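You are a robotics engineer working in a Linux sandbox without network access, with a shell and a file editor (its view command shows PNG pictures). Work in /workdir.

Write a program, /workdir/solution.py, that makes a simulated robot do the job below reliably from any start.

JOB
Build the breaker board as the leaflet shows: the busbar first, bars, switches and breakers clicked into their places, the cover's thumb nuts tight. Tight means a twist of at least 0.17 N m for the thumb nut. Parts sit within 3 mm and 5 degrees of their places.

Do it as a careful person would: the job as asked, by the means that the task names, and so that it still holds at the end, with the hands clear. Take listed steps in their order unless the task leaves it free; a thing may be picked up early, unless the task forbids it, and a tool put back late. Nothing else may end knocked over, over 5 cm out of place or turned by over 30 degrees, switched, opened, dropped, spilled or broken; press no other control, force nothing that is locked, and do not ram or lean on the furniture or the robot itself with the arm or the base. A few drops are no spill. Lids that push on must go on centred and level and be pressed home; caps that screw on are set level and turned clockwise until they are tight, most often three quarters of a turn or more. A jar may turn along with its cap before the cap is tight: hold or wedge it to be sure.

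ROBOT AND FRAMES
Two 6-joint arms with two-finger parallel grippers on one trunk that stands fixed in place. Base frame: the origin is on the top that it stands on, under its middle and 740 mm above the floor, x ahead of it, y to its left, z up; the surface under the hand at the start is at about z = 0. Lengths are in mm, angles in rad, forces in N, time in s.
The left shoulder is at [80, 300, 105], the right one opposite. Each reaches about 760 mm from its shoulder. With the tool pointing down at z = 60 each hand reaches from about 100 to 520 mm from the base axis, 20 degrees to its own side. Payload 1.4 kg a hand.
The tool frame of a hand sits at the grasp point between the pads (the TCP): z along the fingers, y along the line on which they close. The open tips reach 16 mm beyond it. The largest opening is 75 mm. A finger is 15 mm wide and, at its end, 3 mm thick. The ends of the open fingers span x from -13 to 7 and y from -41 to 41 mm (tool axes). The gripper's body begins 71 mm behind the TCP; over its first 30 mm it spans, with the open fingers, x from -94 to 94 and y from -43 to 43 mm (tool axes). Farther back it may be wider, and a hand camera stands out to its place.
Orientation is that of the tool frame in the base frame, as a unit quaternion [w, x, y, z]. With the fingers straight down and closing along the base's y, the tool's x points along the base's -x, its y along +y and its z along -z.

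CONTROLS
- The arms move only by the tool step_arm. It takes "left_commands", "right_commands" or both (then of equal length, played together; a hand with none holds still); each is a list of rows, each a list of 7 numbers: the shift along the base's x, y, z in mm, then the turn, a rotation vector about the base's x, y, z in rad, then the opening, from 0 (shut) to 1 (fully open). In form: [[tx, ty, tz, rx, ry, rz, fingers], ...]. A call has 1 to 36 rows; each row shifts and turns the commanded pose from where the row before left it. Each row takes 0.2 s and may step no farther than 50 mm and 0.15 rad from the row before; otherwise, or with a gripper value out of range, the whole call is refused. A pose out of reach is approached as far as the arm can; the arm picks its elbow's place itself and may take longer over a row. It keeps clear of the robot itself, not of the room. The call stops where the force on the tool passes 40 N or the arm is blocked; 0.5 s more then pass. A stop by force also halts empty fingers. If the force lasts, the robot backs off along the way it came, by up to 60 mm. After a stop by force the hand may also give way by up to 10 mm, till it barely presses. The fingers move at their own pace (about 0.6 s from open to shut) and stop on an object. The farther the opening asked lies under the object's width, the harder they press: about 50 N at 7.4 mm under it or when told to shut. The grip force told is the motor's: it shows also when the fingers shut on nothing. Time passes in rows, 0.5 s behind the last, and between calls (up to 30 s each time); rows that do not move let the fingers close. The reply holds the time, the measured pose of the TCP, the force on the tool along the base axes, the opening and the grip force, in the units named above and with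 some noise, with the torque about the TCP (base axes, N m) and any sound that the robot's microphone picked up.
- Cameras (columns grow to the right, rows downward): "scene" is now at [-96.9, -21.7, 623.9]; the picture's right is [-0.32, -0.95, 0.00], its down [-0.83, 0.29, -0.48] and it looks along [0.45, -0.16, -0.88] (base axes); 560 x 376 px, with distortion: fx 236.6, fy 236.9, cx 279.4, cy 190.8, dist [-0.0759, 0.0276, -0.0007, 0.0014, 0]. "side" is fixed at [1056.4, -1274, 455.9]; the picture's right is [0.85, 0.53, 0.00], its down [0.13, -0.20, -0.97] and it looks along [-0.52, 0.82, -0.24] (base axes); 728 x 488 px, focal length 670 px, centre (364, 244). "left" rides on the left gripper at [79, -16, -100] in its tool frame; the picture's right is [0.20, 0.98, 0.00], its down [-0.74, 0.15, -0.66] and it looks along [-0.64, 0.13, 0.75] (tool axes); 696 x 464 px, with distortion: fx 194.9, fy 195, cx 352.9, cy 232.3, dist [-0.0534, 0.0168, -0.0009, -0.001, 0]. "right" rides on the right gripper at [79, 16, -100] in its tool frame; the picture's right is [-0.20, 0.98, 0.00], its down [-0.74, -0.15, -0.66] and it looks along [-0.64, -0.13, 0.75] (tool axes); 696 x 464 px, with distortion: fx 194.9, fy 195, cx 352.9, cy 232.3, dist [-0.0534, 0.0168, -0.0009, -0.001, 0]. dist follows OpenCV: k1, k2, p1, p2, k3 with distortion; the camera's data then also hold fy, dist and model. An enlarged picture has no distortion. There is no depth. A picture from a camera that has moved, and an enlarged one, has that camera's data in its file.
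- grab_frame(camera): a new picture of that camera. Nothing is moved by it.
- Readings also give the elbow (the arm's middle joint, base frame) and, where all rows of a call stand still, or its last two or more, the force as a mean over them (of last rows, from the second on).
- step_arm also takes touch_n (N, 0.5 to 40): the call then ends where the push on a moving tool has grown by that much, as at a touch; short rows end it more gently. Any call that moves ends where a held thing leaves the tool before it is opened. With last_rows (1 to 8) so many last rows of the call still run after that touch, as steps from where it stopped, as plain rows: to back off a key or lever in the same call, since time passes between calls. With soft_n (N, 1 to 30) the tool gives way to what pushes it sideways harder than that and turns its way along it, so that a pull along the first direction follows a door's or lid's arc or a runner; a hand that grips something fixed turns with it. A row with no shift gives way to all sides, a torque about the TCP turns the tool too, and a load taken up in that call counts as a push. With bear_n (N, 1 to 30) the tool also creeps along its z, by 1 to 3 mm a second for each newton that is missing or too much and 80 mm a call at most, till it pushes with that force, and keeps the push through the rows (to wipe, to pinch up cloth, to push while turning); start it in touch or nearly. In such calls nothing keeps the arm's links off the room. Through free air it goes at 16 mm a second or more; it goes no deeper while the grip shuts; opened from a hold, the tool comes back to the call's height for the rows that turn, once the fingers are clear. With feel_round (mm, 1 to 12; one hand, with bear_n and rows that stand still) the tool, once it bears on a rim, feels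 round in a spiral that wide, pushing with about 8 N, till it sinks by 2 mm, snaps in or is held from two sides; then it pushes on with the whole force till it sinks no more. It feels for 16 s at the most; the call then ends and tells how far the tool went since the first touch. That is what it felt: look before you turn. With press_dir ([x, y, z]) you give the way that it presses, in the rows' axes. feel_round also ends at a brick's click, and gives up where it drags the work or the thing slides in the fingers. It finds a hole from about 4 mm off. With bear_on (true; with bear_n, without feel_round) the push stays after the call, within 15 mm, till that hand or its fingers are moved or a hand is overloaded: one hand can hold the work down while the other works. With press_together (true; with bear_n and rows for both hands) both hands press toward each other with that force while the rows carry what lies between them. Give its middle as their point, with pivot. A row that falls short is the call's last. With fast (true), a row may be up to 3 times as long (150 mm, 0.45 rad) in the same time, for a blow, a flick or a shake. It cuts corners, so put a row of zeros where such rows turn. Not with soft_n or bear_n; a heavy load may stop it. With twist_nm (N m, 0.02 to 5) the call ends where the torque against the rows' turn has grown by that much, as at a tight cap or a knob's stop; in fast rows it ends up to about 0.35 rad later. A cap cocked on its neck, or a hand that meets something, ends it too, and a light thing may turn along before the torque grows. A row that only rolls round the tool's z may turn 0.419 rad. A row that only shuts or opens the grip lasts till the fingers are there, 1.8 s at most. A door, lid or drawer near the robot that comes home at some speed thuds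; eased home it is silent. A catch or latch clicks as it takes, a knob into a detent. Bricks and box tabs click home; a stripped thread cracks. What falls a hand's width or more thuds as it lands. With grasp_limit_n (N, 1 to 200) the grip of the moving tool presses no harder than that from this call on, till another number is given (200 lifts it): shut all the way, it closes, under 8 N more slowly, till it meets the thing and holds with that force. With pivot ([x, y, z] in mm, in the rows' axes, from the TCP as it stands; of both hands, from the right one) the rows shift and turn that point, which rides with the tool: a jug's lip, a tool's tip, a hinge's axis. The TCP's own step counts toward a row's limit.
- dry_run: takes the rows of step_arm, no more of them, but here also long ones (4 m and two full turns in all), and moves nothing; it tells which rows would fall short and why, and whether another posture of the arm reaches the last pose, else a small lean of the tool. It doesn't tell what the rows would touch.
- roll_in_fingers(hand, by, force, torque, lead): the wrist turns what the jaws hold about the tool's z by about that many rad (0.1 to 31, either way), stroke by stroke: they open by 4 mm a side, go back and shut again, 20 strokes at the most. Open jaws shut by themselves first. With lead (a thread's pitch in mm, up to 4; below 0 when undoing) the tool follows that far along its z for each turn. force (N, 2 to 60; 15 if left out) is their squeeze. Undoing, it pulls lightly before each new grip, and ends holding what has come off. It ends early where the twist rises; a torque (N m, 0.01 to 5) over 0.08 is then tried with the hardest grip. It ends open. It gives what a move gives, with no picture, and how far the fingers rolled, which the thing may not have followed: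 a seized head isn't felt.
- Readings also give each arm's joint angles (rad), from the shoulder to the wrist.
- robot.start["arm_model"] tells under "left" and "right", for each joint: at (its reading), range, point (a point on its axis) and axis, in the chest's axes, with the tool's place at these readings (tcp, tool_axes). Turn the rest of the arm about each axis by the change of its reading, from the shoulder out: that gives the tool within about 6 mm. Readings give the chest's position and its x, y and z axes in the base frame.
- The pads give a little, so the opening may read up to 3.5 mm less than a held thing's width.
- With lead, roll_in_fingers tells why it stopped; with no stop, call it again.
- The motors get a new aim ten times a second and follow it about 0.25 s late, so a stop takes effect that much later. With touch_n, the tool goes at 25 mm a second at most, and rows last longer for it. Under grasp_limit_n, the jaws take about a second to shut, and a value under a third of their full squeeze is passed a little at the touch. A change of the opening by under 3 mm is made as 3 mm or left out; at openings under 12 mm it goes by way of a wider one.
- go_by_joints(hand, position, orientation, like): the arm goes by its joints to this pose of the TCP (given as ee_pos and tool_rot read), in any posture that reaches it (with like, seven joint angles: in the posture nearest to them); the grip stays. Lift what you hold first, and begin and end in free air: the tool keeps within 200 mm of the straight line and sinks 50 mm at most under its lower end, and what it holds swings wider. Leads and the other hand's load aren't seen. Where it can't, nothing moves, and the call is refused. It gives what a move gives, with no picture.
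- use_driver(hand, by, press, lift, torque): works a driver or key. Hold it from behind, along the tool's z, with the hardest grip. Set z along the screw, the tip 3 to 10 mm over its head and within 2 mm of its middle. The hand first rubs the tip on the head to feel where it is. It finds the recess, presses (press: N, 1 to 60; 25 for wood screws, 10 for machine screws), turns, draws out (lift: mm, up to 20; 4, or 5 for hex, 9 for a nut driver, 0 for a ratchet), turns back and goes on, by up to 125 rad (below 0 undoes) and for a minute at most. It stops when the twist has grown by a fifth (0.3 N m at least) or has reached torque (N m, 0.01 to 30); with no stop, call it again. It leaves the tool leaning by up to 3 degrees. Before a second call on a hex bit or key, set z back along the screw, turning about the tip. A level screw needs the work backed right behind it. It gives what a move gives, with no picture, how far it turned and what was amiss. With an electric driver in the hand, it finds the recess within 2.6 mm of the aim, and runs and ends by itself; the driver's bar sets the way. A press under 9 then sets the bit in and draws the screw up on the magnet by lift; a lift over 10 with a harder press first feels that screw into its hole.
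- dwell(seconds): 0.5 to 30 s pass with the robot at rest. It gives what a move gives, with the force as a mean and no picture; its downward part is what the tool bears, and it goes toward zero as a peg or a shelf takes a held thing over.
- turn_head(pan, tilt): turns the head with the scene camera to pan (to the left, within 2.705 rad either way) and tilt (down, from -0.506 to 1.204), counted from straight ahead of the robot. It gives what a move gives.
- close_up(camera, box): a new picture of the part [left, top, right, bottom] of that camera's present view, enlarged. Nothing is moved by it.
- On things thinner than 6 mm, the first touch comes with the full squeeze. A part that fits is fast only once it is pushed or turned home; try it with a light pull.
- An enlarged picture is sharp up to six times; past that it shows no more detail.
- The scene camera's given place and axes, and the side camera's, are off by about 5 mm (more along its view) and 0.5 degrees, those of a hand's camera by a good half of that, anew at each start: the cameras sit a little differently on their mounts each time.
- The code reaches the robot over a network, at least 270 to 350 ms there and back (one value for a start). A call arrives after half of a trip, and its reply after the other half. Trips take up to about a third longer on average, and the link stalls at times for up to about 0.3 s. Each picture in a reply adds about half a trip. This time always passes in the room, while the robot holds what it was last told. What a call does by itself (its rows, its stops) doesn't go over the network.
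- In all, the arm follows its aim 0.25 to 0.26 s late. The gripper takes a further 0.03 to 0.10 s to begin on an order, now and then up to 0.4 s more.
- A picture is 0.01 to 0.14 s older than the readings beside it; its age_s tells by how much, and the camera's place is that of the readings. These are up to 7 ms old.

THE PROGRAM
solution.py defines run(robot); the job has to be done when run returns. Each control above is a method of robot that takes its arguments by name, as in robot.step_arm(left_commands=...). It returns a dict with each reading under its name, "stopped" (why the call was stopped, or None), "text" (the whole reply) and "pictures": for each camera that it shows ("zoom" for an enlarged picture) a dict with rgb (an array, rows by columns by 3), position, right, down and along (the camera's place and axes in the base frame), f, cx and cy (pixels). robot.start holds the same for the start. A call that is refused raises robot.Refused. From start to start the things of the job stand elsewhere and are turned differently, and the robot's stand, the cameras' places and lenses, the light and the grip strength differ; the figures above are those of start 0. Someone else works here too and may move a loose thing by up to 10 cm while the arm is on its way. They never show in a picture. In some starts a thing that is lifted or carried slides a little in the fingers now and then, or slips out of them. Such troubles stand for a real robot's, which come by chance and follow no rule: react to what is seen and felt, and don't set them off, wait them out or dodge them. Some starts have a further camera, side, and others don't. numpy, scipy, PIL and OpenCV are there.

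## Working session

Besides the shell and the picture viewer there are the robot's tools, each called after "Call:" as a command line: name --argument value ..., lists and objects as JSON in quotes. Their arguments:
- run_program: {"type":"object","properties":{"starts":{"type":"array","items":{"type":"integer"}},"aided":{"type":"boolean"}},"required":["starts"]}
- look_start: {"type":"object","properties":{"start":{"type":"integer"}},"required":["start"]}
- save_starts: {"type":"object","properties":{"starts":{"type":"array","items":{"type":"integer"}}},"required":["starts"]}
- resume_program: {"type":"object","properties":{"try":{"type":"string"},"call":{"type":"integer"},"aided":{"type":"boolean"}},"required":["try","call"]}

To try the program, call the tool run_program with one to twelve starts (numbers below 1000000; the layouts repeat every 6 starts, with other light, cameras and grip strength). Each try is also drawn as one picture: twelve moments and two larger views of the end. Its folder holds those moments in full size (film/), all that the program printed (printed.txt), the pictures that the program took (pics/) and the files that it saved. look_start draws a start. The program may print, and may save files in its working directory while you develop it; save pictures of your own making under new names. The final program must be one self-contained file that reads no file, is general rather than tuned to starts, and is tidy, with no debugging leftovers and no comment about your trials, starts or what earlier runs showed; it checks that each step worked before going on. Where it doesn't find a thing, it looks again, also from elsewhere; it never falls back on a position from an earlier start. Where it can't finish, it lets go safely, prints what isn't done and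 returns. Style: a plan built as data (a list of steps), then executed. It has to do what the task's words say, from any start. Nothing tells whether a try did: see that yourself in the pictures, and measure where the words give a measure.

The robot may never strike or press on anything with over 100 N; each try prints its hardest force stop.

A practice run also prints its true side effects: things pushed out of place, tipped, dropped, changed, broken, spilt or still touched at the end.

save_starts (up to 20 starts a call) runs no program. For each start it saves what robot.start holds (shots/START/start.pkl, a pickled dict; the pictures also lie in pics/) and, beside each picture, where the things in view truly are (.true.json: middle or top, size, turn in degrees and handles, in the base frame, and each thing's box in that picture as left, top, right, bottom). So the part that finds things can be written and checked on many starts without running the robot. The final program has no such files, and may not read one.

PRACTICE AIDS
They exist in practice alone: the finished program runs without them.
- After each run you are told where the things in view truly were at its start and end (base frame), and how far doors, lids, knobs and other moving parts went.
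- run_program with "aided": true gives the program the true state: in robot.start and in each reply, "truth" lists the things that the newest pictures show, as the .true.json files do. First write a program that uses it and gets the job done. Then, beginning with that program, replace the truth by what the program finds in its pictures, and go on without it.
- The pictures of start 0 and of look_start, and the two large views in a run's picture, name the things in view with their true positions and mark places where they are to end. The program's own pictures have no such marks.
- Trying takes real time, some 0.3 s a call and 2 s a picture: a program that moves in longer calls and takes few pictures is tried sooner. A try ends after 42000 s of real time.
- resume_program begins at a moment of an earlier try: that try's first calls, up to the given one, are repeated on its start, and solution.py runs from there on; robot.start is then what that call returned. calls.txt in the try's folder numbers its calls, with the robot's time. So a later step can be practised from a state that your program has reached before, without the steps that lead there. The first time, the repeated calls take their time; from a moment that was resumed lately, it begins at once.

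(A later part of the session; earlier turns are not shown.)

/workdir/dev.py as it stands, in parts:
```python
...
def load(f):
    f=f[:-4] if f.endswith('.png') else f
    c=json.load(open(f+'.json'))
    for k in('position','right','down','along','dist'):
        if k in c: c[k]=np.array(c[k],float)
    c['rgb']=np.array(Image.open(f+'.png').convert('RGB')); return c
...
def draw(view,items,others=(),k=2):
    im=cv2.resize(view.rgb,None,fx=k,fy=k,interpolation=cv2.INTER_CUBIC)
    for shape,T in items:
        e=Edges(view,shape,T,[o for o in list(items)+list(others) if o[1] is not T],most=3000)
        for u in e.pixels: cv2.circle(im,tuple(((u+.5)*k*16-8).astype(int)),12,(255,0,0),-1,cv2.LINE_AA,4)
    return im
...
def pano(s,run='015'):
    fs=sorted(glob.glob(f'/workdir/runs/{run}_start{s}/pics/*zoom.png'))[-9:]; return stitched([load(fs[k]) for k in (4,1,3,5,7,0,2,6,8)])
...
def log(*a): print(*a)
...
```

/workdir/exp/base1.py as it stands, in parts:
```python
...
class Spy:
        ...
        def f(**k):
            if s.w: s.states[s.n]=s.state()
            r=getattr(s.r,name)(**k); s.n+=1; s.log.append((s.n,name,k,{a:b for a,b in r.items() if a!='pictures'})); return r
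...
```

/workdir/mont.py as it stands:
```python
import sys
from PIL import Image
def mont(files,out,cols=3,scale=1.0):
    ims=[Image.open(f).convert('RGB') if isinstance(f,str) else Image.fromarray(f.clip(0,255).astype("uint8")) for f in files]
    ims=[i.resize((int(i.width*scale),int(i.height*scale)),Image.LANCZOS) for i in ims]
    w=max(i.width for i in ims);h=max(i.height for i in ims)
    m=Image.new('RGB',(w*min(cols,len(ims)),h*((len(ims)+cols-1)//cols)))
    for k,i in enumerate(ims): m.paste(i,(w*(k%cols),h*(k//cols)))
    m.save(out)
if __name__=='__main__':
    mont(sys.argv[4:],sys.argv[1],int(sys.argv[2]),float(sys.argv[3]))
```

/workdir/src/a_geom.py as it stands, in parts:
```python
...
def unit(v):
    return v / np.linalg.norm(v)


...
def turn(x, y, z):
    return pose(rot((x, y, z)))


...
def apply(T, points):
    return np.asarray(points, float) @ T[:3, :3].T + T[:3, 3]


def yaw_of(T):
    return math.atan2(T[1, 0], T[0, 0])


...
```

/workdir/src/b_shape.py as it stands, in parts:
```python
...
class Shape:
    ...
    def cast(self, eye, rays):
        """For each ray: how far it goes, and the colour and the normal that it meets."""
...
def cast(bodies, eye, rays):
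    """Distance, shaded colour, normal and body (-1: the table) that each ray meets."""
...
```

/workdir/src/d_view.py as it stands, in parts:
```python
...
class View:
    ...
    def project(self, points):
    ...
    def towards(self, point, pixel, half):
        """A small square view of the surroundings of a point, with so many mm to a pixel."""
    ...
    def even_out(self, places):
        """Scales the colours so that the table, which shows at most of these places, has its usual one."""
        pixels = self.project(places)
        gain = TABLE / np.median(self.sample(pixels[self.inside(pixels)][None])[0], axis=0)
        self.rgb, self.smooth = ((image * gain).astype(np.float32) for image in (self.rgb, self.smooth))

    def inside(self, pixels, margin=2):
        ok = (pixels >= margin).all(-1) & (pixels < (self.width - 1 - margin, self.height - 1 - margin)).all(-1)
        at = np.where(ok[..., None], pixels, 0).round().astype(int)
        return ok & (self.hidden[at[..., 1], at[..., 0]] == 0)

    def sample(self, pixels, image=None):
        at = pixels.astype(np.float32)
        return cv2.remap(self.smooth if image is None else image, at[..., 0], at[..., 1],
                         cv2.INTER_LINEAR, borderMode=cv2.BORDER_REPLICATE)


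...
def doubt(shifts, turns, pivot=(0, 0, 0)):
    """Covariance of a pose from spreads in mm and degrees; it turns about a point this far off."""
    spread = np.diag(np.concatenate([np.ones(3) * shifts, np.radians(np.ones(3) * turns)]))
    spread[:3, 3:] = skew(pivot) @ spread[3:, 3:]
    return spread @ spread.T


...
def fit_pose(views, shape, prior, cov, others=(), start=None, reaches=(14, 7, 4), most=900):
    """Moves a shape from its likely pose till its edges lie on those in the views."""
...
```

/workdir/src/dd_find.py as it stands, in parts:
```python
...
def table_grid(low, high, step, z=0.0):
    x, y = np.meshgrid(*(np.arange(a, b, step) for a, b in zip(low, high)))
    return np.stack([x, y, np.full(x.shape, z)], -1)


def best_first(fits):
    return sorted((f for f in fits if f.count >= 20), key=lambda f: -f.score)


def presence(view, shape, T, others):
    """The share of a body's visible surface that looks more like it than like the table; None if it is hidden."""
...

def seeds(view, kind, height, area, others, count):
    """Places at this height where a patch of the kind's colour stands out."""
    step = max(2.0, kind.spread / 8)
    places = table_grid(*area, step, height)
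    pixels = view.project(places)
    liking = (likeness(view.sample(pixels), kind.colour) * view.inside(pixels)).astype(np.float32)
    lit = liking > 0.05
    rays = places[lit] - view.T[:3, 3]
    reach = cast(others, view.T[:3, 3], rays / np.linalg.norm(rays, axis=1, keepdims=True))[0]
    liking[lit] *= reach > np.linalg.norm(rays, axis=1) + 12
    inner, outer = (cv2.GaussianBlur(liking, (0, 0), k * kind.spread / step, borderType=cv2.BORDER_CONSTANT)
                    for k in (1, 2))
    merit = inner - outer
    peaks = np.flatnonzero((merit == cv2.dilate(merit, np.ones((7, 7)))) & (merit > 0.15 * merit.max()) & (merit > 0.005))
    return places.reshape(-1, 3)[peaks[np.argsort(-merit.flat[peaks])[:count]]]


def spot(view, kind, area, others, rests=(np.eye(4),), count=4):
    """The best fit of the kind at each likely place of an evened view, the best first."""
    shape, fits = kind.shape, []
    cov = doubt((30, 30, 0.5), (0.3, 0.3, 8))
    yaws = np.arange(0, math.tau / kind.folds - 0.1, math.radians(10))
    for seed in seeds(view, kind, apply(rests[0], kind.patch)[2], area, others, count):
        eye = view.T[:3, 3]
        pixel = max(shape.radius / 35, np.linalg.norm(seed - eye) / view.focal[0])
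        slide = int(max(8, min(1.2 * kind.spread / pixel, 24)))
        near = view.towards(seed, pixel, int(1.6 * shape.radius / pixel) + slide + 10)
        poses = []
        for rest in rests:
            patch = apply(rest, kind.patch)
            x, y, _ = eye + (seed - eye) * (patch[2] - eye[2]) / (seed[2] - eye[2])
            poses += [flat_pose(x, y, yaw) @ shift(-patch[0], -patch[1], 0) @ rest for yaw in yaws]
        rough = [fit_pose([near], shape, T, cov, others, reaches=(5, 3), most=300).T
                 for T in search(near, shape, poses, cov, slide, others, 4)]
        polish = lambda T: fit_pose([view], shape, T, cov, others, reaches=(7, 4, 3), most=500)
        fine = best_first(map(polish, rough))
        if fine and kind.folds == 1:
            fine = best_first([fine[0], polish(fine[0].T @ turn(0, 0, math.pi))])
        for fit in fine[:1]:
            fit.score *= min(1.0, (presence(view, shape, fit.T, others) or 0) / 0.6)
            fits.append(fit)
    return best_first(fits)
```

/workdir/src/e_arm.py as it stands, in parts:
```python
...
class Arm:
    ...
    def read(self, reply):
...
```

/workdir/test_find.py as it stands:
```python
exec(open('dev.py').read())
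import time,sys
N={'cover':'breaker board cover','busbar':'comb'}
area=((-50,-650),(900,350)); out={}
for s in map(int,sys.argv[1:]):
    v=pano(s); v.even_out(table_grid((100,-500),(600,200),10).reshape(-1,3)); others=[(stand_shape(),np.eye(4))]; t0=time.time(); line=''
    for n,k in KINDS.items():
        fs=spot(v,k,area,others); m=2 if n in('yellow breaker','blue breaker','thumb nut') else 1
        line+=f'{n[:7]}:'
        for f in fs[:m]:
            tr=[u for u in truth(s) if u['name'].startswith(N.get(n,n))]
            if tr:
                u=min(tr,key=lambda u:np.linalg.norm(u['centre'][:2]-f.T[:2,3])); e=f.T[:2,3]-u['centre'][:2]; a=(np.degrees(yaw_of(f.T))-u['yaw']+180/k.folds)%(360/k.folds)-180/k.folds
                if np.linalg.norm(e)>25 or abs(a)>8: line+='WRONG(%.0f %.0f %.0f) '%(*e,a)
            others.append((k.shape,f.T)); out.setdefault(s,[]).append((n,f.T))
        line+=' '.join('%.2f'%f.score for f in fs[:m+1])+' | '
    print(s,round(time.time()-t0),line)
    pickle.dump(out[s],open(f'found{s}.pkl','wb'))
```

View /workdir/start0/pics/000_scene.png

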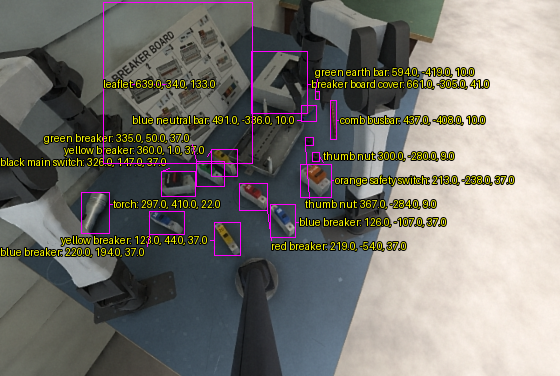

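View /workdir/start0/pics/000_side.png

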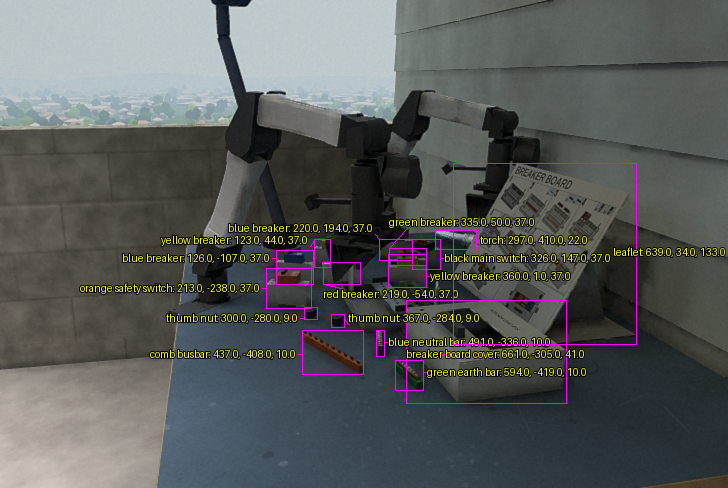

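```bash
cd /workdir && cat o1.txt o2.txt; ls runs; ls runs/014*; cat runs/014*/printed.txt | head -150; cat runs/014*/calls.txt | head -20
```

```text
start 12
 blue neu [ 478. -331.] fit 0.0: r cost 3.7 tip [-3.  0.  5.] tilt 12 lean 0 w 12 0s
 green ea [ 578. -414.] fit 0.0: r cost 6.0 tip [-3.  0.  5.] tilt 18 lean 0 w 12 | shift r cost 4.1 tip [-26.   0.   5.] tilt 12 lean 0 w 12 to [ 520. -410.] -13 1s
black main switch no fitting
 orange s [ 204. -235.] fit 3.9: r cost 3.9 tip [-2.  0. 50.] tilt 0 lean 0 w 45 0s
 red brea [210. -52.] fit 2.3: r cost 2.3 tip [-2.  0. 50.] tilt 6 lean 0 w 45 0s
 yellow b [115.  47.] fit 1.1: NONE | shift l cost 0.1 tip [-2.  0. 50.] tilt 6 lean 0 w 45 to [130.  40.] 21 0s
 blue bre [ 117. -104.] fit 0.0: NONE | shift l cost 0.0 tip [-2.  0. 50.] tilt 6 lean 0 w 45 to [ 130. -110.] 12 0s
 blue bre [211. 197.] fit 0.0: NONE | shift l cost 1.7 tip [-2.  0. 50.] tilt 6 lean 0 w 45 to [220. 100.] 40 1s
 green br [325.  52.] fit 0.0: r cost 2.7 tip [-2.  0. 50.] tilt 0 lean 0 w 45 0s
cover no fitting
 thumb nu [ 354. -279.] fit 3.0: r cost 6.0 tip [0. 0. 5.] tilt 28 lean 0 w 25 2s
start 13
 red brea [ 39. -82.] fit 0.0: NONE | shift r cost 1.3 tip [ 0.  0. 46.] tilt 6 lean 0 w 17 to [  70. -110.] 87 0s
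 yellow b [ 62. 117.] fit 0.0: NONE | shift r cost 1.2 tip [ 0.  0. 46.] tilt 6 lean 0 w 17 to [ 40. 130.] 93 1s
 green br [188. 128.] fit 0.0: NONE | shift l cost 0.1 tip [-2.  0. 50.] tilt 6 lean 0 w 45 to [190. 100.] 43 0s
 cover [ 641. -338.] fit 1.5: r cost 3.0 tip [ -3. -48.  68.] tilt 30 lean 0 w 14 0s
 thumb nu [ 322. -320.] fit 0.0: r cost 4.5 tip [0. 0. 5.] tilt 22 lean 0 w 25 2s
 thumb nu [ 269. -267.] fit 2.2: r cost 4.5 tip [0. 0. 5.] tilt 22 lean 0 w 25 2s
start 14
 red brea [114.  25.] fit 0.0: NONE | shift l cost 0.9 tip [-2.  0. 50.] tilt 6 lean 0 w 45 to [190. 100.] 43 0s
 yellow b [378.  45.] fit 0.0: NONE | shift l cost 0.4 tip [-2.  0. 50.] tilt 6 lean 0 w 45 to [280.  40.] 57 0s
 yellow b [62. 94.] fit 0.0: NONE | shift l cost 0.4 tip [-2.  0. 50.] tilt 6 lean 0 w 45 to [100. 100.] 27 0s
 blue bre [280. 201.] fit 1.8: NONE | shift l cost 0.0 tip [-2.  0. 50.] tilt 6 lean 0 w 45 to [250. 130.] 38 0s
 green br [357. 112.] fit 1.8: NONE | shift l cost 0.0 tip [-2.  0. 50.] tilt 6 lean 0 w 45 to [340.  70.] 53 0s
 cover [ 672. -310.] fit 3.3: NONE | shift r cost 7.1 tip [ -3. -48.  68.] tilt 42 lean 0 w 14 to [ 520. -410.] 15 0s
 thumb nu [ 294. -239.] fit 4.5: r cost 4.5 tip [0. 0. 5.] tilt 22 lean 0 w 25 2s
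start 15
 black ma [349. 146.] fit 0.0: l cost 3.5 tip [-2.  0. 50.] tilt 20 lean 0 w 45 0s
 orange s [177. -99.] fit 0.0: l cost 5.6 tip [-1.  0. 50.] tilt 28 lean 0 w 45 | shift l cost 0.0 tip [-2.  0. 50.] tilt 6 lean 0 w 45 to [ 190. -110.] -2 0s
 red brea [134.  17.] fit 0.0: NONE | shift l cost 0.8 tip [-2.  0. 50.] tilt 6 lean 0 w 45 to [160. -20.] 13 0s
 yellow b [397.  67.] fit 0.0: NONE | shift l cost 1.4 tip [-2.  0. 50.] tilt 6 lean 0 w 45 to [310.  40.] -4 1s
 yellow b [ 86. -83.] fit 0.0: r cost 7.2 tip [-2.  0. 50.] tilt 0 lean 0 w 45 | shift r cost 0.5 tip [ 2.  0. 50.] tilt 6 lean 0 w 45 to [100. -80.] -6 0s
 blue bre [121. 122.] fit 0.2: NONE | shift l cost 0.2 tip [-2.  0. 50.] tilt 6 lean 0 w 45 to [100. 100.] -2 0s
 green br [202.  93.] fit 1.8: NONE | shift l cost 0.0 tip [-2.  0. 50.] tilt 6 lean 0 w 45 to [190. 100.] 43 0s
 cover [ 686. -301.] fit 3.0: NONE | shift r cost 12.0 tip [-24. -48.  68.] tilt 42 lean 0 w 14 to [ 520. -410.] 15 1s
 thumb nu [ 257. -197.] fit 3.0: r cost 6.7 tip [0. 0. 5.] tilt 28 lean 0 w 25 2s
start 16
 blue neu [ 486. -310.] fit 0.0: r cost 4.4 tip [-3.  0.  5.] tilt 12 lean 0 w 12 0s
 green ea [ 554. -382.] fit 0.0: NONE | shift r cost 8.6 tip [-3.  0.  7.] tilt 17 lean 12 w 12 to [ 520. -410.] -13 2s
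 black ma [298.  99.] fit 0.0: l cost 3.5 tip [-2.  0. 50.] tilt 20 lean 0 w 45 0s
 red brea [116.  23.] fit 0.0: NONE | shift r cost 1.5 tip [ 2.  0. 50.] tilt 6 lean 0 w 45 to [190. -80.] -27 0s
 yellow b [341.  28.] fit 0.0: NONE | shift l cost 0.3 tip [-2.  0. 50.] tilt 6 lean 0 w 45 to [310.  40.] -32 0s
 blue bre [  96. -105.] fit 0.0: r cost 8.7 tip [-2.  0. 50.] tilt 0 lean 0 w 45 | shift l cost 0.0 tip [-2.  0. 50.] tilt 6 lean 0 w 45 to [ 100. -110.] 21 0s
 green br [211. 143.] fit 1.8: NONE | shift l cost 0.0 tip [-2.  0. 50.] tilt 6 lean 0 w 45 to [220. 130.] 41 0s
 cover [ 659. -312.] fit 3.8: NONE | shift r cost 5.6 tip [ -3. -48.  68.] tilt 36 lean 0 w 14 to [ 520. -410.] 15 0s
 thumb nu [ 291. -222.] fit 0.0: r cost 4.5 tip [0. 0. 5.] tilt 22 lean 0 w 25 2s
 thumb nu [270. -72.] fit 3.0: r cost 9.2 tip [0. 0. 5.] tilt 40 lean 0 w 25 | shift r cost 6.6 tip [0. 0. 5.] tilt 4 lean 0 w 25 to [220. -50.] 57 5s
start 17
 blue neu [ 500. -365.] fit 0.0: r cost 2.5 tip [-3.  0.  5.] tilt 18 lean 0 w 12 0s
 green ea [ 594. -462.] fit 0.0: NONE | shift r cost 9.1 tip [-26.   0.   7.] tilt 17 lean 12 w 12 to [ 490. -470.] -22 2s
 black ma [386.  97.] fit 0.0: l cost 3.5 tip [-2.  0. 50.] tilt 20 lean 0 w 45 0s
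 red brea [129.   7.] fit 0.0: NONE | shift l cost 1.2 tip [-2.  0. 50.] tilt 6 lean 0 w 45 to [ 100. -110.] 21 0s
 yellow b [45. 92.] fit 0.0: NONE | shift l cost 1.8 tip [ 2.  0. 50.] tilt 6 lean 0 w 45 to [ 40. 130.] 121 1s
 blue bre [131.  99.] fit 0.3: NONE | shift l cost 0.0 tip [-2.  0. 50.] tilt 6 lean 0 w 45 to [130. 100.] 23 0s
 green br [241. 141.] fit 1.8: NONE | shift l cost 0.0 tip [-2.  0. 50.] tilt 6 lean 0 w 45 to [250. 130.] 66 0s
 cover [ 671. -374.] fit 3.0: NONE | shift r cost 5.5 tip [ -3. -48.  68.] tilt 36 lean 0 w 14 to [ 520. -410.] 15 0s
 thumb nu [ 297. -245.] fit 3.0: r cost 4.5 tip [0. 0. 5.] tilt 22 lean 0 w 25 2s
002_start1
003_start0
003_start1
003_start2
003_start3
003_start4
003_start5
004_start6
005_start6
006_start6
007_start6
008_start6
009_start6
010_start6
011_start6
012_start6
013_start6
014_start6
015_start12
015_start13
015_start14
015_start15
015_start16
015_start17
016_start12
calls.txt
done_busbar.png
done_orange.png
done_red.png
done_yellow.png
film
film.png
held_busbar.png
held_orange.png
held_red.png
held_yellow.png
in_busbar_0.png
in_orange_0.png
in_red_0.png
in_yellow_0.png
log.pkl
over_busbar_0.png
over_orange_0.png
over_red_0.png
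over_yellow_0.png
pics
pre_busbar.png
pre_orange.png
pre_red.png
pre_yellow.png
printed.txt
solution.py
states.pkl
[2] mount 0.6000865674241577 [  85.    14.4 -104.4]
[2]    travel right [ 390. -160.  140.] height 0 spare 18.0 12
[4]    match board [0.55, 0.57, 0.48, 0.17] 0.57 340 [ 0.9 -3.5 -1.6 -0.4  0.5 -2. ]
[4]    travel right [ 432. -406.   65.] height 0 spare 9.4 14
[7]    match busbar [0.34, 0.34, 0.32, 0.31] 0.4 747 [ 2.8  0.9 -0.3 -1.   0.5 -0.1]
[10]    match busbar [0.29, 0.29, 0.3, 0.19] 0.34 888 [-0.2 -0.5 -0.8 -2.3  0.8  0.1]
[13] at grasp [-0.2  0.1  0.5 -0.1 -0.5 -0.2] [2.2 0.  1.5]
[14] width 6.2 [-0.2  0.5  0.5 -0.2 -0.5  0.1]
[17]    match busbar [0.38, 0.38] 0.37 551 [ 1.  -0.3  0.7 -1.1 -0.1 -0.1]
[17] in hand [ 0.6 -0.5  1.1 -1.2  0.  -0. ] 6.2
[17]    travel right [ 381. -177.   63.] height 120 spare 0.5 19
[20]    match board [0.66, 0.65, 0.43] 0.68 1082 [-2.2  1.2  0.8  1.3  1.  -0.3]
[20]    match busbar [0.29] 0.29 506 [ 0.   0.1 -0.  -0.1  0.1  0. ]
[22]    match board [0.67] 0.69 1078 [ 0.1  0.   0.1  0.  -0.   0. ]
[22]    match busbar [0.29] 0.29 508 [ 0.   0.  -0.   0.2 -0.1 -0. ]
[25]   lined True [ 0.6  0.8 14.   0.3 -0.1  0. ]
[27]    match board [0.59] 0.69 999 [ 1.5 -1.   0.2  0.2 -0.1 -0.3]
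[27]    match busbar [0.31] 0.31 545 [ 0.1  0.1 -0.2  0.5 -0.2  0.2]
[32]   lined True [ 0.4  1.  13.9  0.6 -0.3 -0.3]
[33]   dipped [-0.3 -0.8 -0.2 -1.2  0.6 -0.2] [-2.  -0.1  1. ]
[35]    match board [0.67] 0.68 1344 [-0.8  0.1 -0.5  0.2  0.3 -0.1]
[35]    match busbar [0.27] 0.29 512 [-0.  -1.2 -0.3 -2.7  1.3  0.2]
[35]   seen [ 1.2 -1.1  0.  -4.  -0.6 -0. ]
[36]   press 10 [ 1.6 -1.6 -0.2 -4.1 -0.8 -0. ] [-1.4  0.8  3.8] [-0.2 -0.2  0.1]
[37]   press 15 [ 2.5 -1.6 -1.5 -4.2 -1.  -0. ] [ 0.2  1.  10.7] [-0.1 -0.1  0.1]
[38]   press 20 [ 2.4 -2.  -2.1 -4.3 -1.  -0.1] [ 0.2  0.7 15.9] [-0.1 -0.1  0.1]
[39]   press 25 [ 2.3 -2.8 -2.7 -4.5 -1.  -0.1] [-0.1  0.5 21.8] [-0.1 -0.2  0. ]
[40]   press 30 [ 1.3 -4.4 -4.3 -4.8 -0.8 -0. ] [-0.1  0.3 26.5] [ 0.  -0.1  0.1]
[41]   press 35 [ 1.  -5.6 -7.8 -4.9 -0.7 -0.1] [ 0.9  0.1 30.5] [0.1 0.  0. ]
[43]   pull 9.7 [-0.7  0.  -1.7]
[48]    match board [0.63] 0.66 1047 [ 0.9  0.4  0.9  0.3 -0.   0. ]
[48]    match busbar [0.2] 0.24 668 [ 2.1 -0.1 -1.4 -1.1 -1.4  0.2]
[48] DONE busbar [ 2.8 -0.5  8.9 -3.8 -0.9 -0. ] 
[48]    travel right [ 211. -233.  111.] height 120 spare 6.1 19
[51]    match orange [0.64, 0.64] 0.66 740 [-0.8 -0.3 -0.3  0.4  0.6 -0.1]
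[54]    match orange [0.63, 0.63] 0.64 728 [-0.5  0.1 -0.2  0.   0.2  0.2]
[58] at grasp [ 0.5 -0.2  1.2  1.3  0.2 -0.7] [-1.6 -1.1  1.6]
[59] width 44.8 [ 0.4  0.2  1.4  1.2  0.2 -0.7]
[62]    match orange [0.59, 0.59] 0.58 708 [ 0.3 -0.2  0.  -0.2 -0.   0.4]
[62] in hand [ 0.7  1.3  1.5  1.3 -0.4 -0.2] 44.8
[62]    travel right [ 381. -127.  130.] height 0 spare 10.2 16
[65]    match board [0.51] 0.57 1005 [-1.6  1.5  0.3  0.5  0.5 -0.2]
[65]    match orange [0.52] 0.52 599 [ 0.  -0.1  0.1 -0.1 -0.1  0. ]
[67]    match board [0.5] 0.56 1020 [-0.  -0.1 -0.   0.   0.  -0. ]
[67]    match orange [0.52] 0.52 600 [-0.  0.  0.  0.  0. -0.]
[76]   lined True [ 0.   0.7  8.2  0.8 -0.4 -0.2]
[78]    match board [0.53] 0.59 1139 [ 0.1  0.1  0.4  0.3  0.  -0.1]
[78]    match orange [0.54] 0.54 581 [ 0.1 -0.1  0.1 -0.2 -0.1  0. ]
[80]   lined True [ 0.3  0.8  8.3  0.6 -0.8 -0.1]
[81]   dipped [ 0.4  0.3  0.7 -0.4 -0.7  0. ] [-1.5 -0.8  0.5]
[83]    match board [0.53] 0.59 1162 [-0.   0.4 -0.5  0.   0.   0.1]
[83]    match orange [0.5] 0.51 571 [ 0.3 -0.4 -0.2 -0.3 -0.2  0.1]
[83]   seen [ 1.2 -0.   0.9 -0.4 -1.1  0.1]
[84]   press 10 [ 1.3 -0.2  0.4 -0.5 -1.1  0.1] [1.  0.3 6.9] [ 0.  -0.1  0. ]
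[85]   press 15 [ 2.2 -0.8  0.1 -0.6 -1.2  0. ] [ 1.4  0.4 12.8] [-0.  -0.1  0. ]
[86]   press 20 [ 2.  -0.7 -0.5 -0.4 -1.2  0. ] [ 0.6  0.5 17.8] [-0. -0.  0.]
[87]   press 25 [ 1.6 -1.3 -1.5 -0.4 -1.3  0.1] [ 0.8  0.2 22. ] [-0.  -0.   0.1]
[88]   press 30 [ 1.3 -2.9 -3.1 -0.4 -1.3  0.1] [ 0.3  0.5 26.2] [-0.1 -0.1  0. ]
[89]    ! None ['heard: snap']
[89]   press 35 [ 0.8 -3.8 -7.8 -0.7 -1.3  0.1] [ 1.6  1.6 29.8] [-0.2  0.3 -0. ]
[94]    match board [0.53] 0.59 1333 [0.3 0.1 0.3 0.1 0.  0. ]
[94]    match orange [0.58] 0.59 580 [-0.7  0.1  0.  -0.   1.1 -0.2]
[94] DONE orange [ 0.7 -0.2 -0.3 -0.  -0.7 -0.1] snap
[94]    travel right [216. -50. 111.] height 150 spare 10.4 15
[97]    match red [0.65, 0.65] 0.68 614 [-1.9 -2.3  1.9  0.1  0.7  0.3]
[100]    match red [0.63, 0.63] 0.65 612 [ 0.7 -0.4 -0.  -0.   0.2 -0.1]
[104] at grasp [-1.9  0.4  0.1 -0.1 -1.1  0.1] [ 0.1  0.9 -0.5]
[105] width 44.5 [-3.   0.9  0.2 -0.2 -1.4  0.2]
[108]    match red [0.58, 0.58] 0.58 581 [ 1.4  0.   1.3 -0.1 -0.3 -0.2]
[108] in hand [-3.8  0.   1.1 -0.1  1.2 -0. ] 44.5
[108]    travel right [ 411. -156.  131.] height 210 spare 18.0 22
[111]    match board [0.52] 0.57 692 [-0.8  0.6 -0.4  0.2  0.2  0.1]
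[111]    match red [0.54] 0.56 455 [ 0.4 -0.   0.  -0.2 -0.6  0.4]
[114]    match board [0.54] 0.6 879 [-0.   1.6  0.7  0.4  0.  -0.1]
[114]    match red [0.46] 0.51 297 [ 0.2 -0.4  0.  -0.5 -0.2 -0.3]
[116]    match board [0.55] 0.6 871 [ 0. -0.  0.  0. -0. -0.]
[116]    match red [0.47] 0.5 296 [ 0.  -0.1  0.  -0.1 -0.  -0.1]
[127]   lined False [1.3 0.7 8.4 0.8 0.4 0.2]
[129]    match board [0.57] 0.61 894 [ 0.2 -0.9 -0.   0.2  0.1 -0.2]
[129]    match red [0.49] 0.51 285 [-0.  -0.1 -0.  -0.  -0.   0.1]
[139]   lined False [ 0.7  0.7  6.4  0.9  0.4 -0.2]
[140]   dipped [-0.1  0.4  1.2  0.2  0.9 -0.2] [-0.9 -0.8 -0.4]
[142]    match board [0.57] 0.61 941 [-0.1  0.5 -0.5  0.2  0.1 -0.1]
[142]    match red [0.47] 0.49 253 [-0.  -0.  -0.1  0.1  0.1 -0.1]
[142]   seen [ 0.1  0.1  1.6  0.1  0.9 -0.2]
[143]   press 10 [ 0.3 -0.5  0.8 -0.   0.7 -0.1] [0.7 0.3 5.9] [-0.1 -0.  -0.1]
[144]   press 15 [ 0.3 -0.8 -0.2 -0.2  0.7 -0.1] [ 1.6  0.2 12.9] [-0.1 -0.   0. ]
[145]   press 20 [ 0.6 -1.3 -1.  -0.1  0.6 -0.1] [ 1.6  0.2 17.5] [-0.1 -0.1  0. ]
[146]   press 25 [ 0.1 -2.7 -2.7 -0.3  0.5 -0.1] [ 1.1  0.1 21.7] [-0. -0. -0.]
[147]    ! None ['heard: snap']
[147]   press 30 [-0.3 -3.4 -4.3 -0.3  0.4 -0. ] [ 2.7  2.1 27.6] [-0.7  0.6 -0.1]
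[152]    match board [0.53] 0.59 1104 [ 1.  -0.3  0.7  0.1 -0.1 -0.1]
[152]    match red [0.55] 0.56 239 [ 1.  -2.4 -0.1 -2.8 -1.5 -0.3]
[152] DONE red [ 1.3 -0.2 -0.1 -0.1 -2.2 -0.3] snap
[152]    travel right [357.   5. 111.] height 150 spare 8.1 13
[155]    match yellow [0.53, 0.53] 0.58 615 [-0.6  0.2  2.6  0.1  0.2  0.8]
[158]    match yellow [0.49, 0.49] 0.54 613 [ 1.3 -1.7  0.3 -0.   0.  -0.2]
[161] at grasp [-0.3 -0.3 -0.6 -0.5 -0.8  0.3] [ 0.5  0.3 -0.4]
[162] width 44.5 [-0.8 -0.1 -0.6 -0.5 -0.8  0.4]
[165]    match yellow [0.48, 0.48] 0.47 557 [-0.3  0.4  1.  -0.1 -0.1  0. ]
[165] in hand [-2.1 -0.5  0.2 -0.6  0.7  0.3] 44.5
[165]    travel right [ 423. -168.  132.] height 210 spare 14.9 20
[168]    match board [0.52] 0.57 915 [-0.7  0.6 -1.   0.2  0.2 -0.1]
[168]    match yellow [0.53] 0.53 480 [ 0.4 -0.1 -0.1 -0.1 -0.3  0.1]
[171]    match board [0.58] 0.59 1048 [-0.2  0.3  0.7 -0.  -0.1  0.1]
[171]    match yellow [0.47] 0.49 304 [ 0.4 -0.5  0.  -0.7 -0.4 -0.2]
[173]    match board [0.57] 0.59 1036 [ 0. -0. -0.  0. -0. -0.]
[173]    match yellow [0.47] 0.49 304 [ 0.  -0.   0.  -0.1 -0.1 -0. ]
[175]   lined True [ 0.6  0.9  8.   0.5 -0.3 -0.1]
[177]    match board [0.57] 0.59 1129 [ 0.3 -0.2 -0.1  0.   0.   0. ]
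[177]    match yellow [0.5] 0.51 286 [ 0.1 -0.1 -0.1 -0.1 -0.  -0. ]
[177]   lined True [ 0.5  0.7  8.1  0.4 -0.4 -0.2]
[178]   dipped [ 0.  -0.6  2.4 -0.4  0.  -0.2] [-0.6 -0.9  0.5]
[180]    match board [0.57] 0.6 1162 [-0.7  0.2  0.2  0.1  0.1 -0. ]
[180]    match yellow [0.51] 0.5 262 [-0.   0.   0.1  0.   0.  -0.1]
[180]   seen [ 0.5 -0.3  2.4 -0.4 -0.1 -0.3]
[181]   press 10 [ 1.6 -0.4  0.1 -0.6 -0.2 -0.3] [0.9 0.4 4.9] [-0.  -0.1  0. ]
[182]   press 15 [ 1.8 -1.1 -0.4 -0.7 -0.2 -0.3] [ 1.   0.3 10.8] [-0. -0.  0.]
[183]   press 20 [ 1.6 -1.3 -1.4 -0.9 -0.2 -0.3] [ 1.1  0.3 17.1] [-0.1 -0.1  0.1]
[184]   press 25 [ 0.8 -3.1 -3.  -1.2 -0.1 -0.3] [ 1.1  0.5 21.6] [-0.  -0.1  0. ]
[185]    ! None ['heard: snap']
[185]   press 30 [ 1.  -3.4 -4.6 -1.2 -0.2 -0.4] [ 0.1  1.  25.8] [-0.1 -0.2 -0.1]
[190]    match board [0.55] 0.61 950 [ 0.7 -0.6 -0.6  0.1  0.1 -0.1]
[190]    match yellow [0.46] 0.51 258 [-0.8  0.1  0.  -0.1 -0.4  0.2]
[190] DONE yellow [ 0.7 -0.3 -0.4 -0.1 -0.7 -0.1] snap
1 0.3 s grab_frame
2 0.8 s close_up
3 4.4 s step_arm
4 4.7 s grab_frame
5 9.0 s step_arm
6 9.3 s grab_frame
7 9.8 s close_up
8 11.6 s step_arm
9 11.9 s grab_frame
10 12.3 s close_up
11 14.5 s step_arm
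12 15.7 s step_arm
13 16.9 s step_arm
14 18.6 s step_arm
15 20.4 s step_arm
16 20.7 s grab_frame
17 21.1 s close_up
18 26.3 s step_arm
19 26.6 s grab_frame
20 27.1 s close_up
```

```bash
cd /workdir && cat > t.py <<'E'
exec(open('dev.py').read())
for s in range(12,18):
    F=pickle.load(open(f'found{s}.pkl','rb'))
    print(s,[(n[:5],T[:3,3].round().tolist(),round(np.degrees(yaw_of(T)))) for n,T in F[:3]])
E
python3 t.py; df -h /workdir | tail -1; du -sh runs; nproc; free -g | head -2
```

```text
12 [('leafl', [625.0, 36.0, 1.0], -44), ('board', [398.0, -152.0, -0.0], 135), ('cover', [644.0, -300.0, -2.0], -43)]
13 [('leafl', [655.0, -22.0, 0.0], -47), ('board', [378.0, -188.0, 0.0], -45), ('cover', [641.0, -338.0, 1.0], -42)]
14 [('leafl', [644.0, 62.0, -1.0], -46), ('board', [415.0, -146.0, -0.0], -44), ('cover', [672.0, -310.0, -1.0], -50)]
15 [('leafl', [652.0, 54.0, -0.0], -46), ('board', [405.0, -159.0, -1.0], -45), ('cover', [686.0, -301.0, -1.0], -52)]
16 [('leafl', [693.0, -38.0, -1.0], -47), ('board', [402.0, -148.0, -1.0], -45), ('cover', [659.0, -312.0, -1.0], -45)]
17 [('leafl', [741.0, -108.0, -0.0], -50), ('board', [407.0, -163.0, 0.0], -46), ('cover', [671.0, -374.0, 1.0], -48)]
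/dev/vda        252G  1.9G   80G   3% /
373M	runs
2
               total        used        free      shared  buff/cache   available
Mem:               3           0           3           0           0           3
```

```bash
cd /workdir && python3 - <<'E'
import re
p='src/dd_find.py'; s=open(p).read()
s=s.replace('''def seeds(view''','''def way_round(view, shape, T, others):
    """Near 1 if a nearly symmetric body looks as it should at the pose T, near -1 if it is turned half round."""
    eye, middle = view.T[:3, 3], apply(T, shape.middle)
    right = unit(np.cross(middle - eye, view.T[:3, 1]))
    across = np.array([right, unit(np.cross(middle - eye, right))]) * shape.radius
    points = middle + table_grid((-1, -1), (1, 1), 0.02).reshape(-1, 3)[:, :2] @ across
    points = points[view.inside(view.project(points))]
    rays = (points - eye) / np.linalg.norm(points - eye, axis=1, keepdims=True)
    this, other = (cast([(shape, P), *others], eye, rays) for P in (T, T @ turn(0, 0, math.pi)))
    seen = (this[3] == 0) | (other[3] == 0)
    if seen.sum() < 50:
        return 0.0
    this, other, found = (np.log(c[seen] + 25) for c in (this[1], other[1], view.sample(view.project(points)[None])[0]))
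    found -= (this + other) / 2
    found -= np.median(found, axis=0)
    return float(2 * (found * (this - other)).sum() / (((this - other) ** 2).sum() + 1))


def seeds(view''')
s=s.replace('''            fine = best_first([fine[0], polish(fine[0].T @ turn(0, 0, math.pi))])
''','''            both = best_first([fine[0], polish(fine[0].T @ turn(0, 0, math.pi))])
            fine = sorted(both, key=lambda f: -f.score - 0.2 * way_round(view, shape, f.T, others))
''')
open(p,'w').write(s)
E
cat > t.py <<'E'
exec(open('dev.py').read())
for s in range(12,18):
    F=pickle.load(open(f'found{s}.pkl','rb')); v=pano(s); v.even_out(TABLE_SAMPLES)
    print(s,[(n[:5],round(way_round(v,KINDS[n].shape,T,[(KINDS[m].shape,S) for m,S in F if S is not T]),2)) for n,T in F if KINDS[n].folds==1])
E
python3 t.py; python3 test_find.py 12 13 14 & python3 test_find.py 15 16 17; wait; python3 t.py
```

```text
12 [('leafl', -0.21), ('board', -0.69), ('cover', 0.75), ('orang', 0.76), ('black', 0.39), ('red b', 0.78), ('yello', 0.55), ('yello', 0.51), ('blue ', 0.76), ('blue ', 0.83), ('green', 0.88)]
13 [('leafl', -0.11), ('board', 0.58), ('cover', 0.8), ('orang', 0.84), ('black', 0.41), ('red b', 0.81), ('yello', 0.6), ('yello', 0.6), ('blue ', 0.85), ('blue ', 0.81), ('green', 0.98)]
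14 [('leafl', -0.25), ('board', 0.64), ('cover', 0.75), ('orang', 0.75), ('black', 0.42), ('red b', 0.75), ('yello', 0.53), ('yello', 0.56), ('blue ', 0.79), ('blue ', 0.85), ('green', 0.87)]
15 [('leafl', -0.09), ('board', 0.62), ('cover', 0.58), ('orang', 0.59), ('black', 0.44), ('red b', 0.61), ('yello', 0.45), ('yello', 0.45), ('blue ', 0.65), ('blue ', 0.74), ('green', 0.79)]
16 [('leafl', 0.08), ('board', 0.65), ('cover', 0.75), ('orang', 0.75), ('black', 0.36), ('red b', 0.77), ('yello', 0.5), ('yello', 0.54), ('blue ', 0.82), ('blue ', 0.76), ('green', 0.88)]
17 [('leafl', 0.06), ('board', 0.75), ('cover', 0.74), ('orang', 0.74), ('black', 0.34), ('red b', 0.75), ('yello', 0.56), ('yello', 0.56), ('blue ', 0.77), ('blue ', 0.79), ('green', 0.89)]
12 23 leaflet:0.53 0.13 | board:0.28 0.14 | cover:0.71 0.51 | orange :0.78 0.39 | black m:0.78 0.31 | red bre:0.72 0.12 | yellow :0.72 0.66 | blue br:0.72 0.70 0.09 | green b:0.72 0.01 | busbar:0.37 | blue ne:0.33 0.01 | green e:0.18 0.01 | thumb n:0.63 0.61 0.33 | 
13 21 leaflet:0.57 0.08 | board:0.59 0.08 | cover:0.77 0.77 | orange :0.78 0.38 | black m:0.80 0.30 | red bre:0.65 0.12 | yellow :0.71 0.67 | blue br:0.75 0.72 | green b:0.67 0.04 | busbar:0.39 | blue ne:0.20 0.10 | green e:0.25 0.03 | thumb n:0.68 0.62 0.22 | 
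14 23 leaflet:0.58 0.07 | board:0.62 0.14 | cover:0.79 0.50 | orange :0.78 0.40 | black m:0.78 0.29 | red bre:0.70 0.14 | yellow :0.73 0.59 | blue br:0.72 0.71 | green b:0.75 0.04 | busbar:0.41 | blue ne:0.14 0.01 | green e:0.41 0.00 | thumb n:0.68 0.64 0.21 | 
15 23 leaflet:0.45 0.06 | board:0.50 0.13 | cover:0.53 0.50 | orange :0.57 0.34 | black m:0.64 0.25 | red bre:0.60 0.10 | yellow :0.58 0.51 | blue br:0.63 0.55 0.09 | green b:0.66 0.03 | busbar:0.42 | blue ne:0.35 0.00 | green e:0.28 0.02 | thumb n:0.59 0.58 0.21 | 
16 26 leaflet:0.49 0.34 | board:0.51 0.09 | cover:0.58 0.52 | orange :0.65 0.35 | black m:0.70 0.33 | red bre:0.64 0.11 | yellow :0.62 0.58 | blue br:0.69 0.64 0.09 | green b:0.67 0.07 | busbar:0.53 | blue ne:0.29 0.00 | green e:0.44 0.00 | thumb n:0.63 0.52 0.31 | 
17 24 leaflet:0.51 0.14 | board:0.54 0.10 | cover:0.74 0.10 | orange :0.75 0.38 | black m:0.73 0.25 | red bre:0.61 0.12 | yellow :0.71 0.59 | blue br:0.68 0.66 0.05 | green b:0.70 0.04 | busbar:0.35 | blue ne:0.26 0.00 | green e:0.36 0.00 | thumb n:0.66 0.66 0.33 | 
12 [('leafl', -0.21), ('board', 0.72), ('cover', 0.75), ('orang', 0.76), ('black', 0.39), ('red b', 0.78), ('yello', 0.55), ('yello', 0.5), ('blue ', 0.76), ('blue ', 0.83), ('green', 0.88)]
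13 [('leafl', -0.11), ('board', 0.58), ('cover', 0.8), ('orang', 0.84), ('black', 0.41), ('red b', 0.81), ('yello', 0.6), ('yello', 0.6), ('blue ', 0.85), ('blue ', 0.81), ('green', 0.98)]
14 [('leafl', -0.25), ('board', 0.64), ('cover', 0.75), ('orang', 0.75), ('black', 0.42), ('red b', 0.75), ('yello', 0.53), ('yello', 0.56), ('blue ', 0.79), ('blue ', 0.85), ('green', 0.87)]
15 [('leafl', -0.09), ('board', 0.62), ('cover', 0.58), ('orang', 0.59), ('black', 0.44), ('red b', 0.61), ('yello', 0.45), ('yello', 0.45), ('blue ', 0.65), ('blue ', 0.74), ('green', 0.79)]
16 [('leafl', 0.08), ('board', 0.65), ('cover', 0.75), ('orang', 0.75), ('black', 0.36), ('red b', 0.77), ('yello', 0.5), ('yello', 0.54), ('blue ', 0.82), ('blue ', 0.76), ('green', 0.88)]
17 [('leafl', 0.06), ('board', 0.75), ('cover', 0.74), ('orang', 0.74), ('black', 0.34), ('red b', 0.75), ('yello', 0.56), ('yello', 0.56), ('blue ', 0.79), ('blue ', 0.77), ('green', 0.89)]
```

```bash
cd /workdir && cat > t.py <<'E'
exec(open('dev.py').read())
ims=[]
for s in (12,14):
    F=pickle.load(open(f'found{s}.pkl','rb')); v=pano(s); raw=v.rgb.copy(); v.even_out(TABLE_SAMPLES)
    for n,T in F:
        if n in('board','blue neutral bar','green earth bar','busbar'):
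            o=[(KINDS[m].shape,S) for m,S in F if S is not T]; sh=KINDS[n].shape
            f=fit_pose([v],sh,T,doubt((30,30,.5),(.3,.3,8)),o,reaches=(7,4,3),most=500)
            print(s,n,T[:3,3],round(np.degrees(yaw_of(T)),1),round(f.score,2),presence(v,sh,T,o))
            near=v.towards(apply(T,sh.middle),sh.radius/110,120); near.rgb=near.rgb.clip(0,255).astype(np.uint8)
            ims.append(draw(near,[(sh,T)],o,2))
mont(ims,'pics/t.png',4,.8)
E
cat mont.py; python3 t.py
```

```text
import sys
from PIL import Image
def mont(files,out,cols=3,scale=1.0):
    ims=[Image.open(f).convert('RGB') if isinstance(f,str) else Image.fromarray(f.clip(0,255).astype("uint8")) for f in files]
    ims=[i.resize((int(i.width*scale),int(i.height*scale)),Image.LANCZOS) for i in ims]
    w=max(i.width for i in ims);h=max(i.height for i in ims)
    m=Image.new('RGB',(w*min(cols,len(ims)),h*((len(ims)+cols-1)//cols)))
    for k,i in enumerate(ims): m.paste(i,(w*(k%cols),h*(k//cols)))
    m.save(out)
if __name__=='__main__':
    mont(sys.argv[4:],sys.argv[1],int(sys.argv[2]),float(sys.argv[3]))
12 board [ 399.12 -148.77   -0.14] -47.5 0.56 0.9158249158249159
12 busbar [ 425.42 -403.53   -0.08] 158.6 0.37 0.64453125
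12 blue neutral bar [ 477.63 -331.41   -0.01] 123.1 0.33 0.7304347826086957
12 green earth bar [ 578.44 -413.59   -0.03] 144.7 0.28 0.3782608695652174
14 board [ 414.69 -145.96   -0.17] -44.1 0.62 0.9764309764309764
14 busbar [ 384.73 -431.16    0.01] 140.8 0.41 0.90625
14 blue neutral bar [ 436.61 -325.92    0.04] 141.3 0.18 0.47391304347826085
14 green earth bar [ 563.98 -433.2    -0.03] 128.8 0.41 0.782608695652174
```

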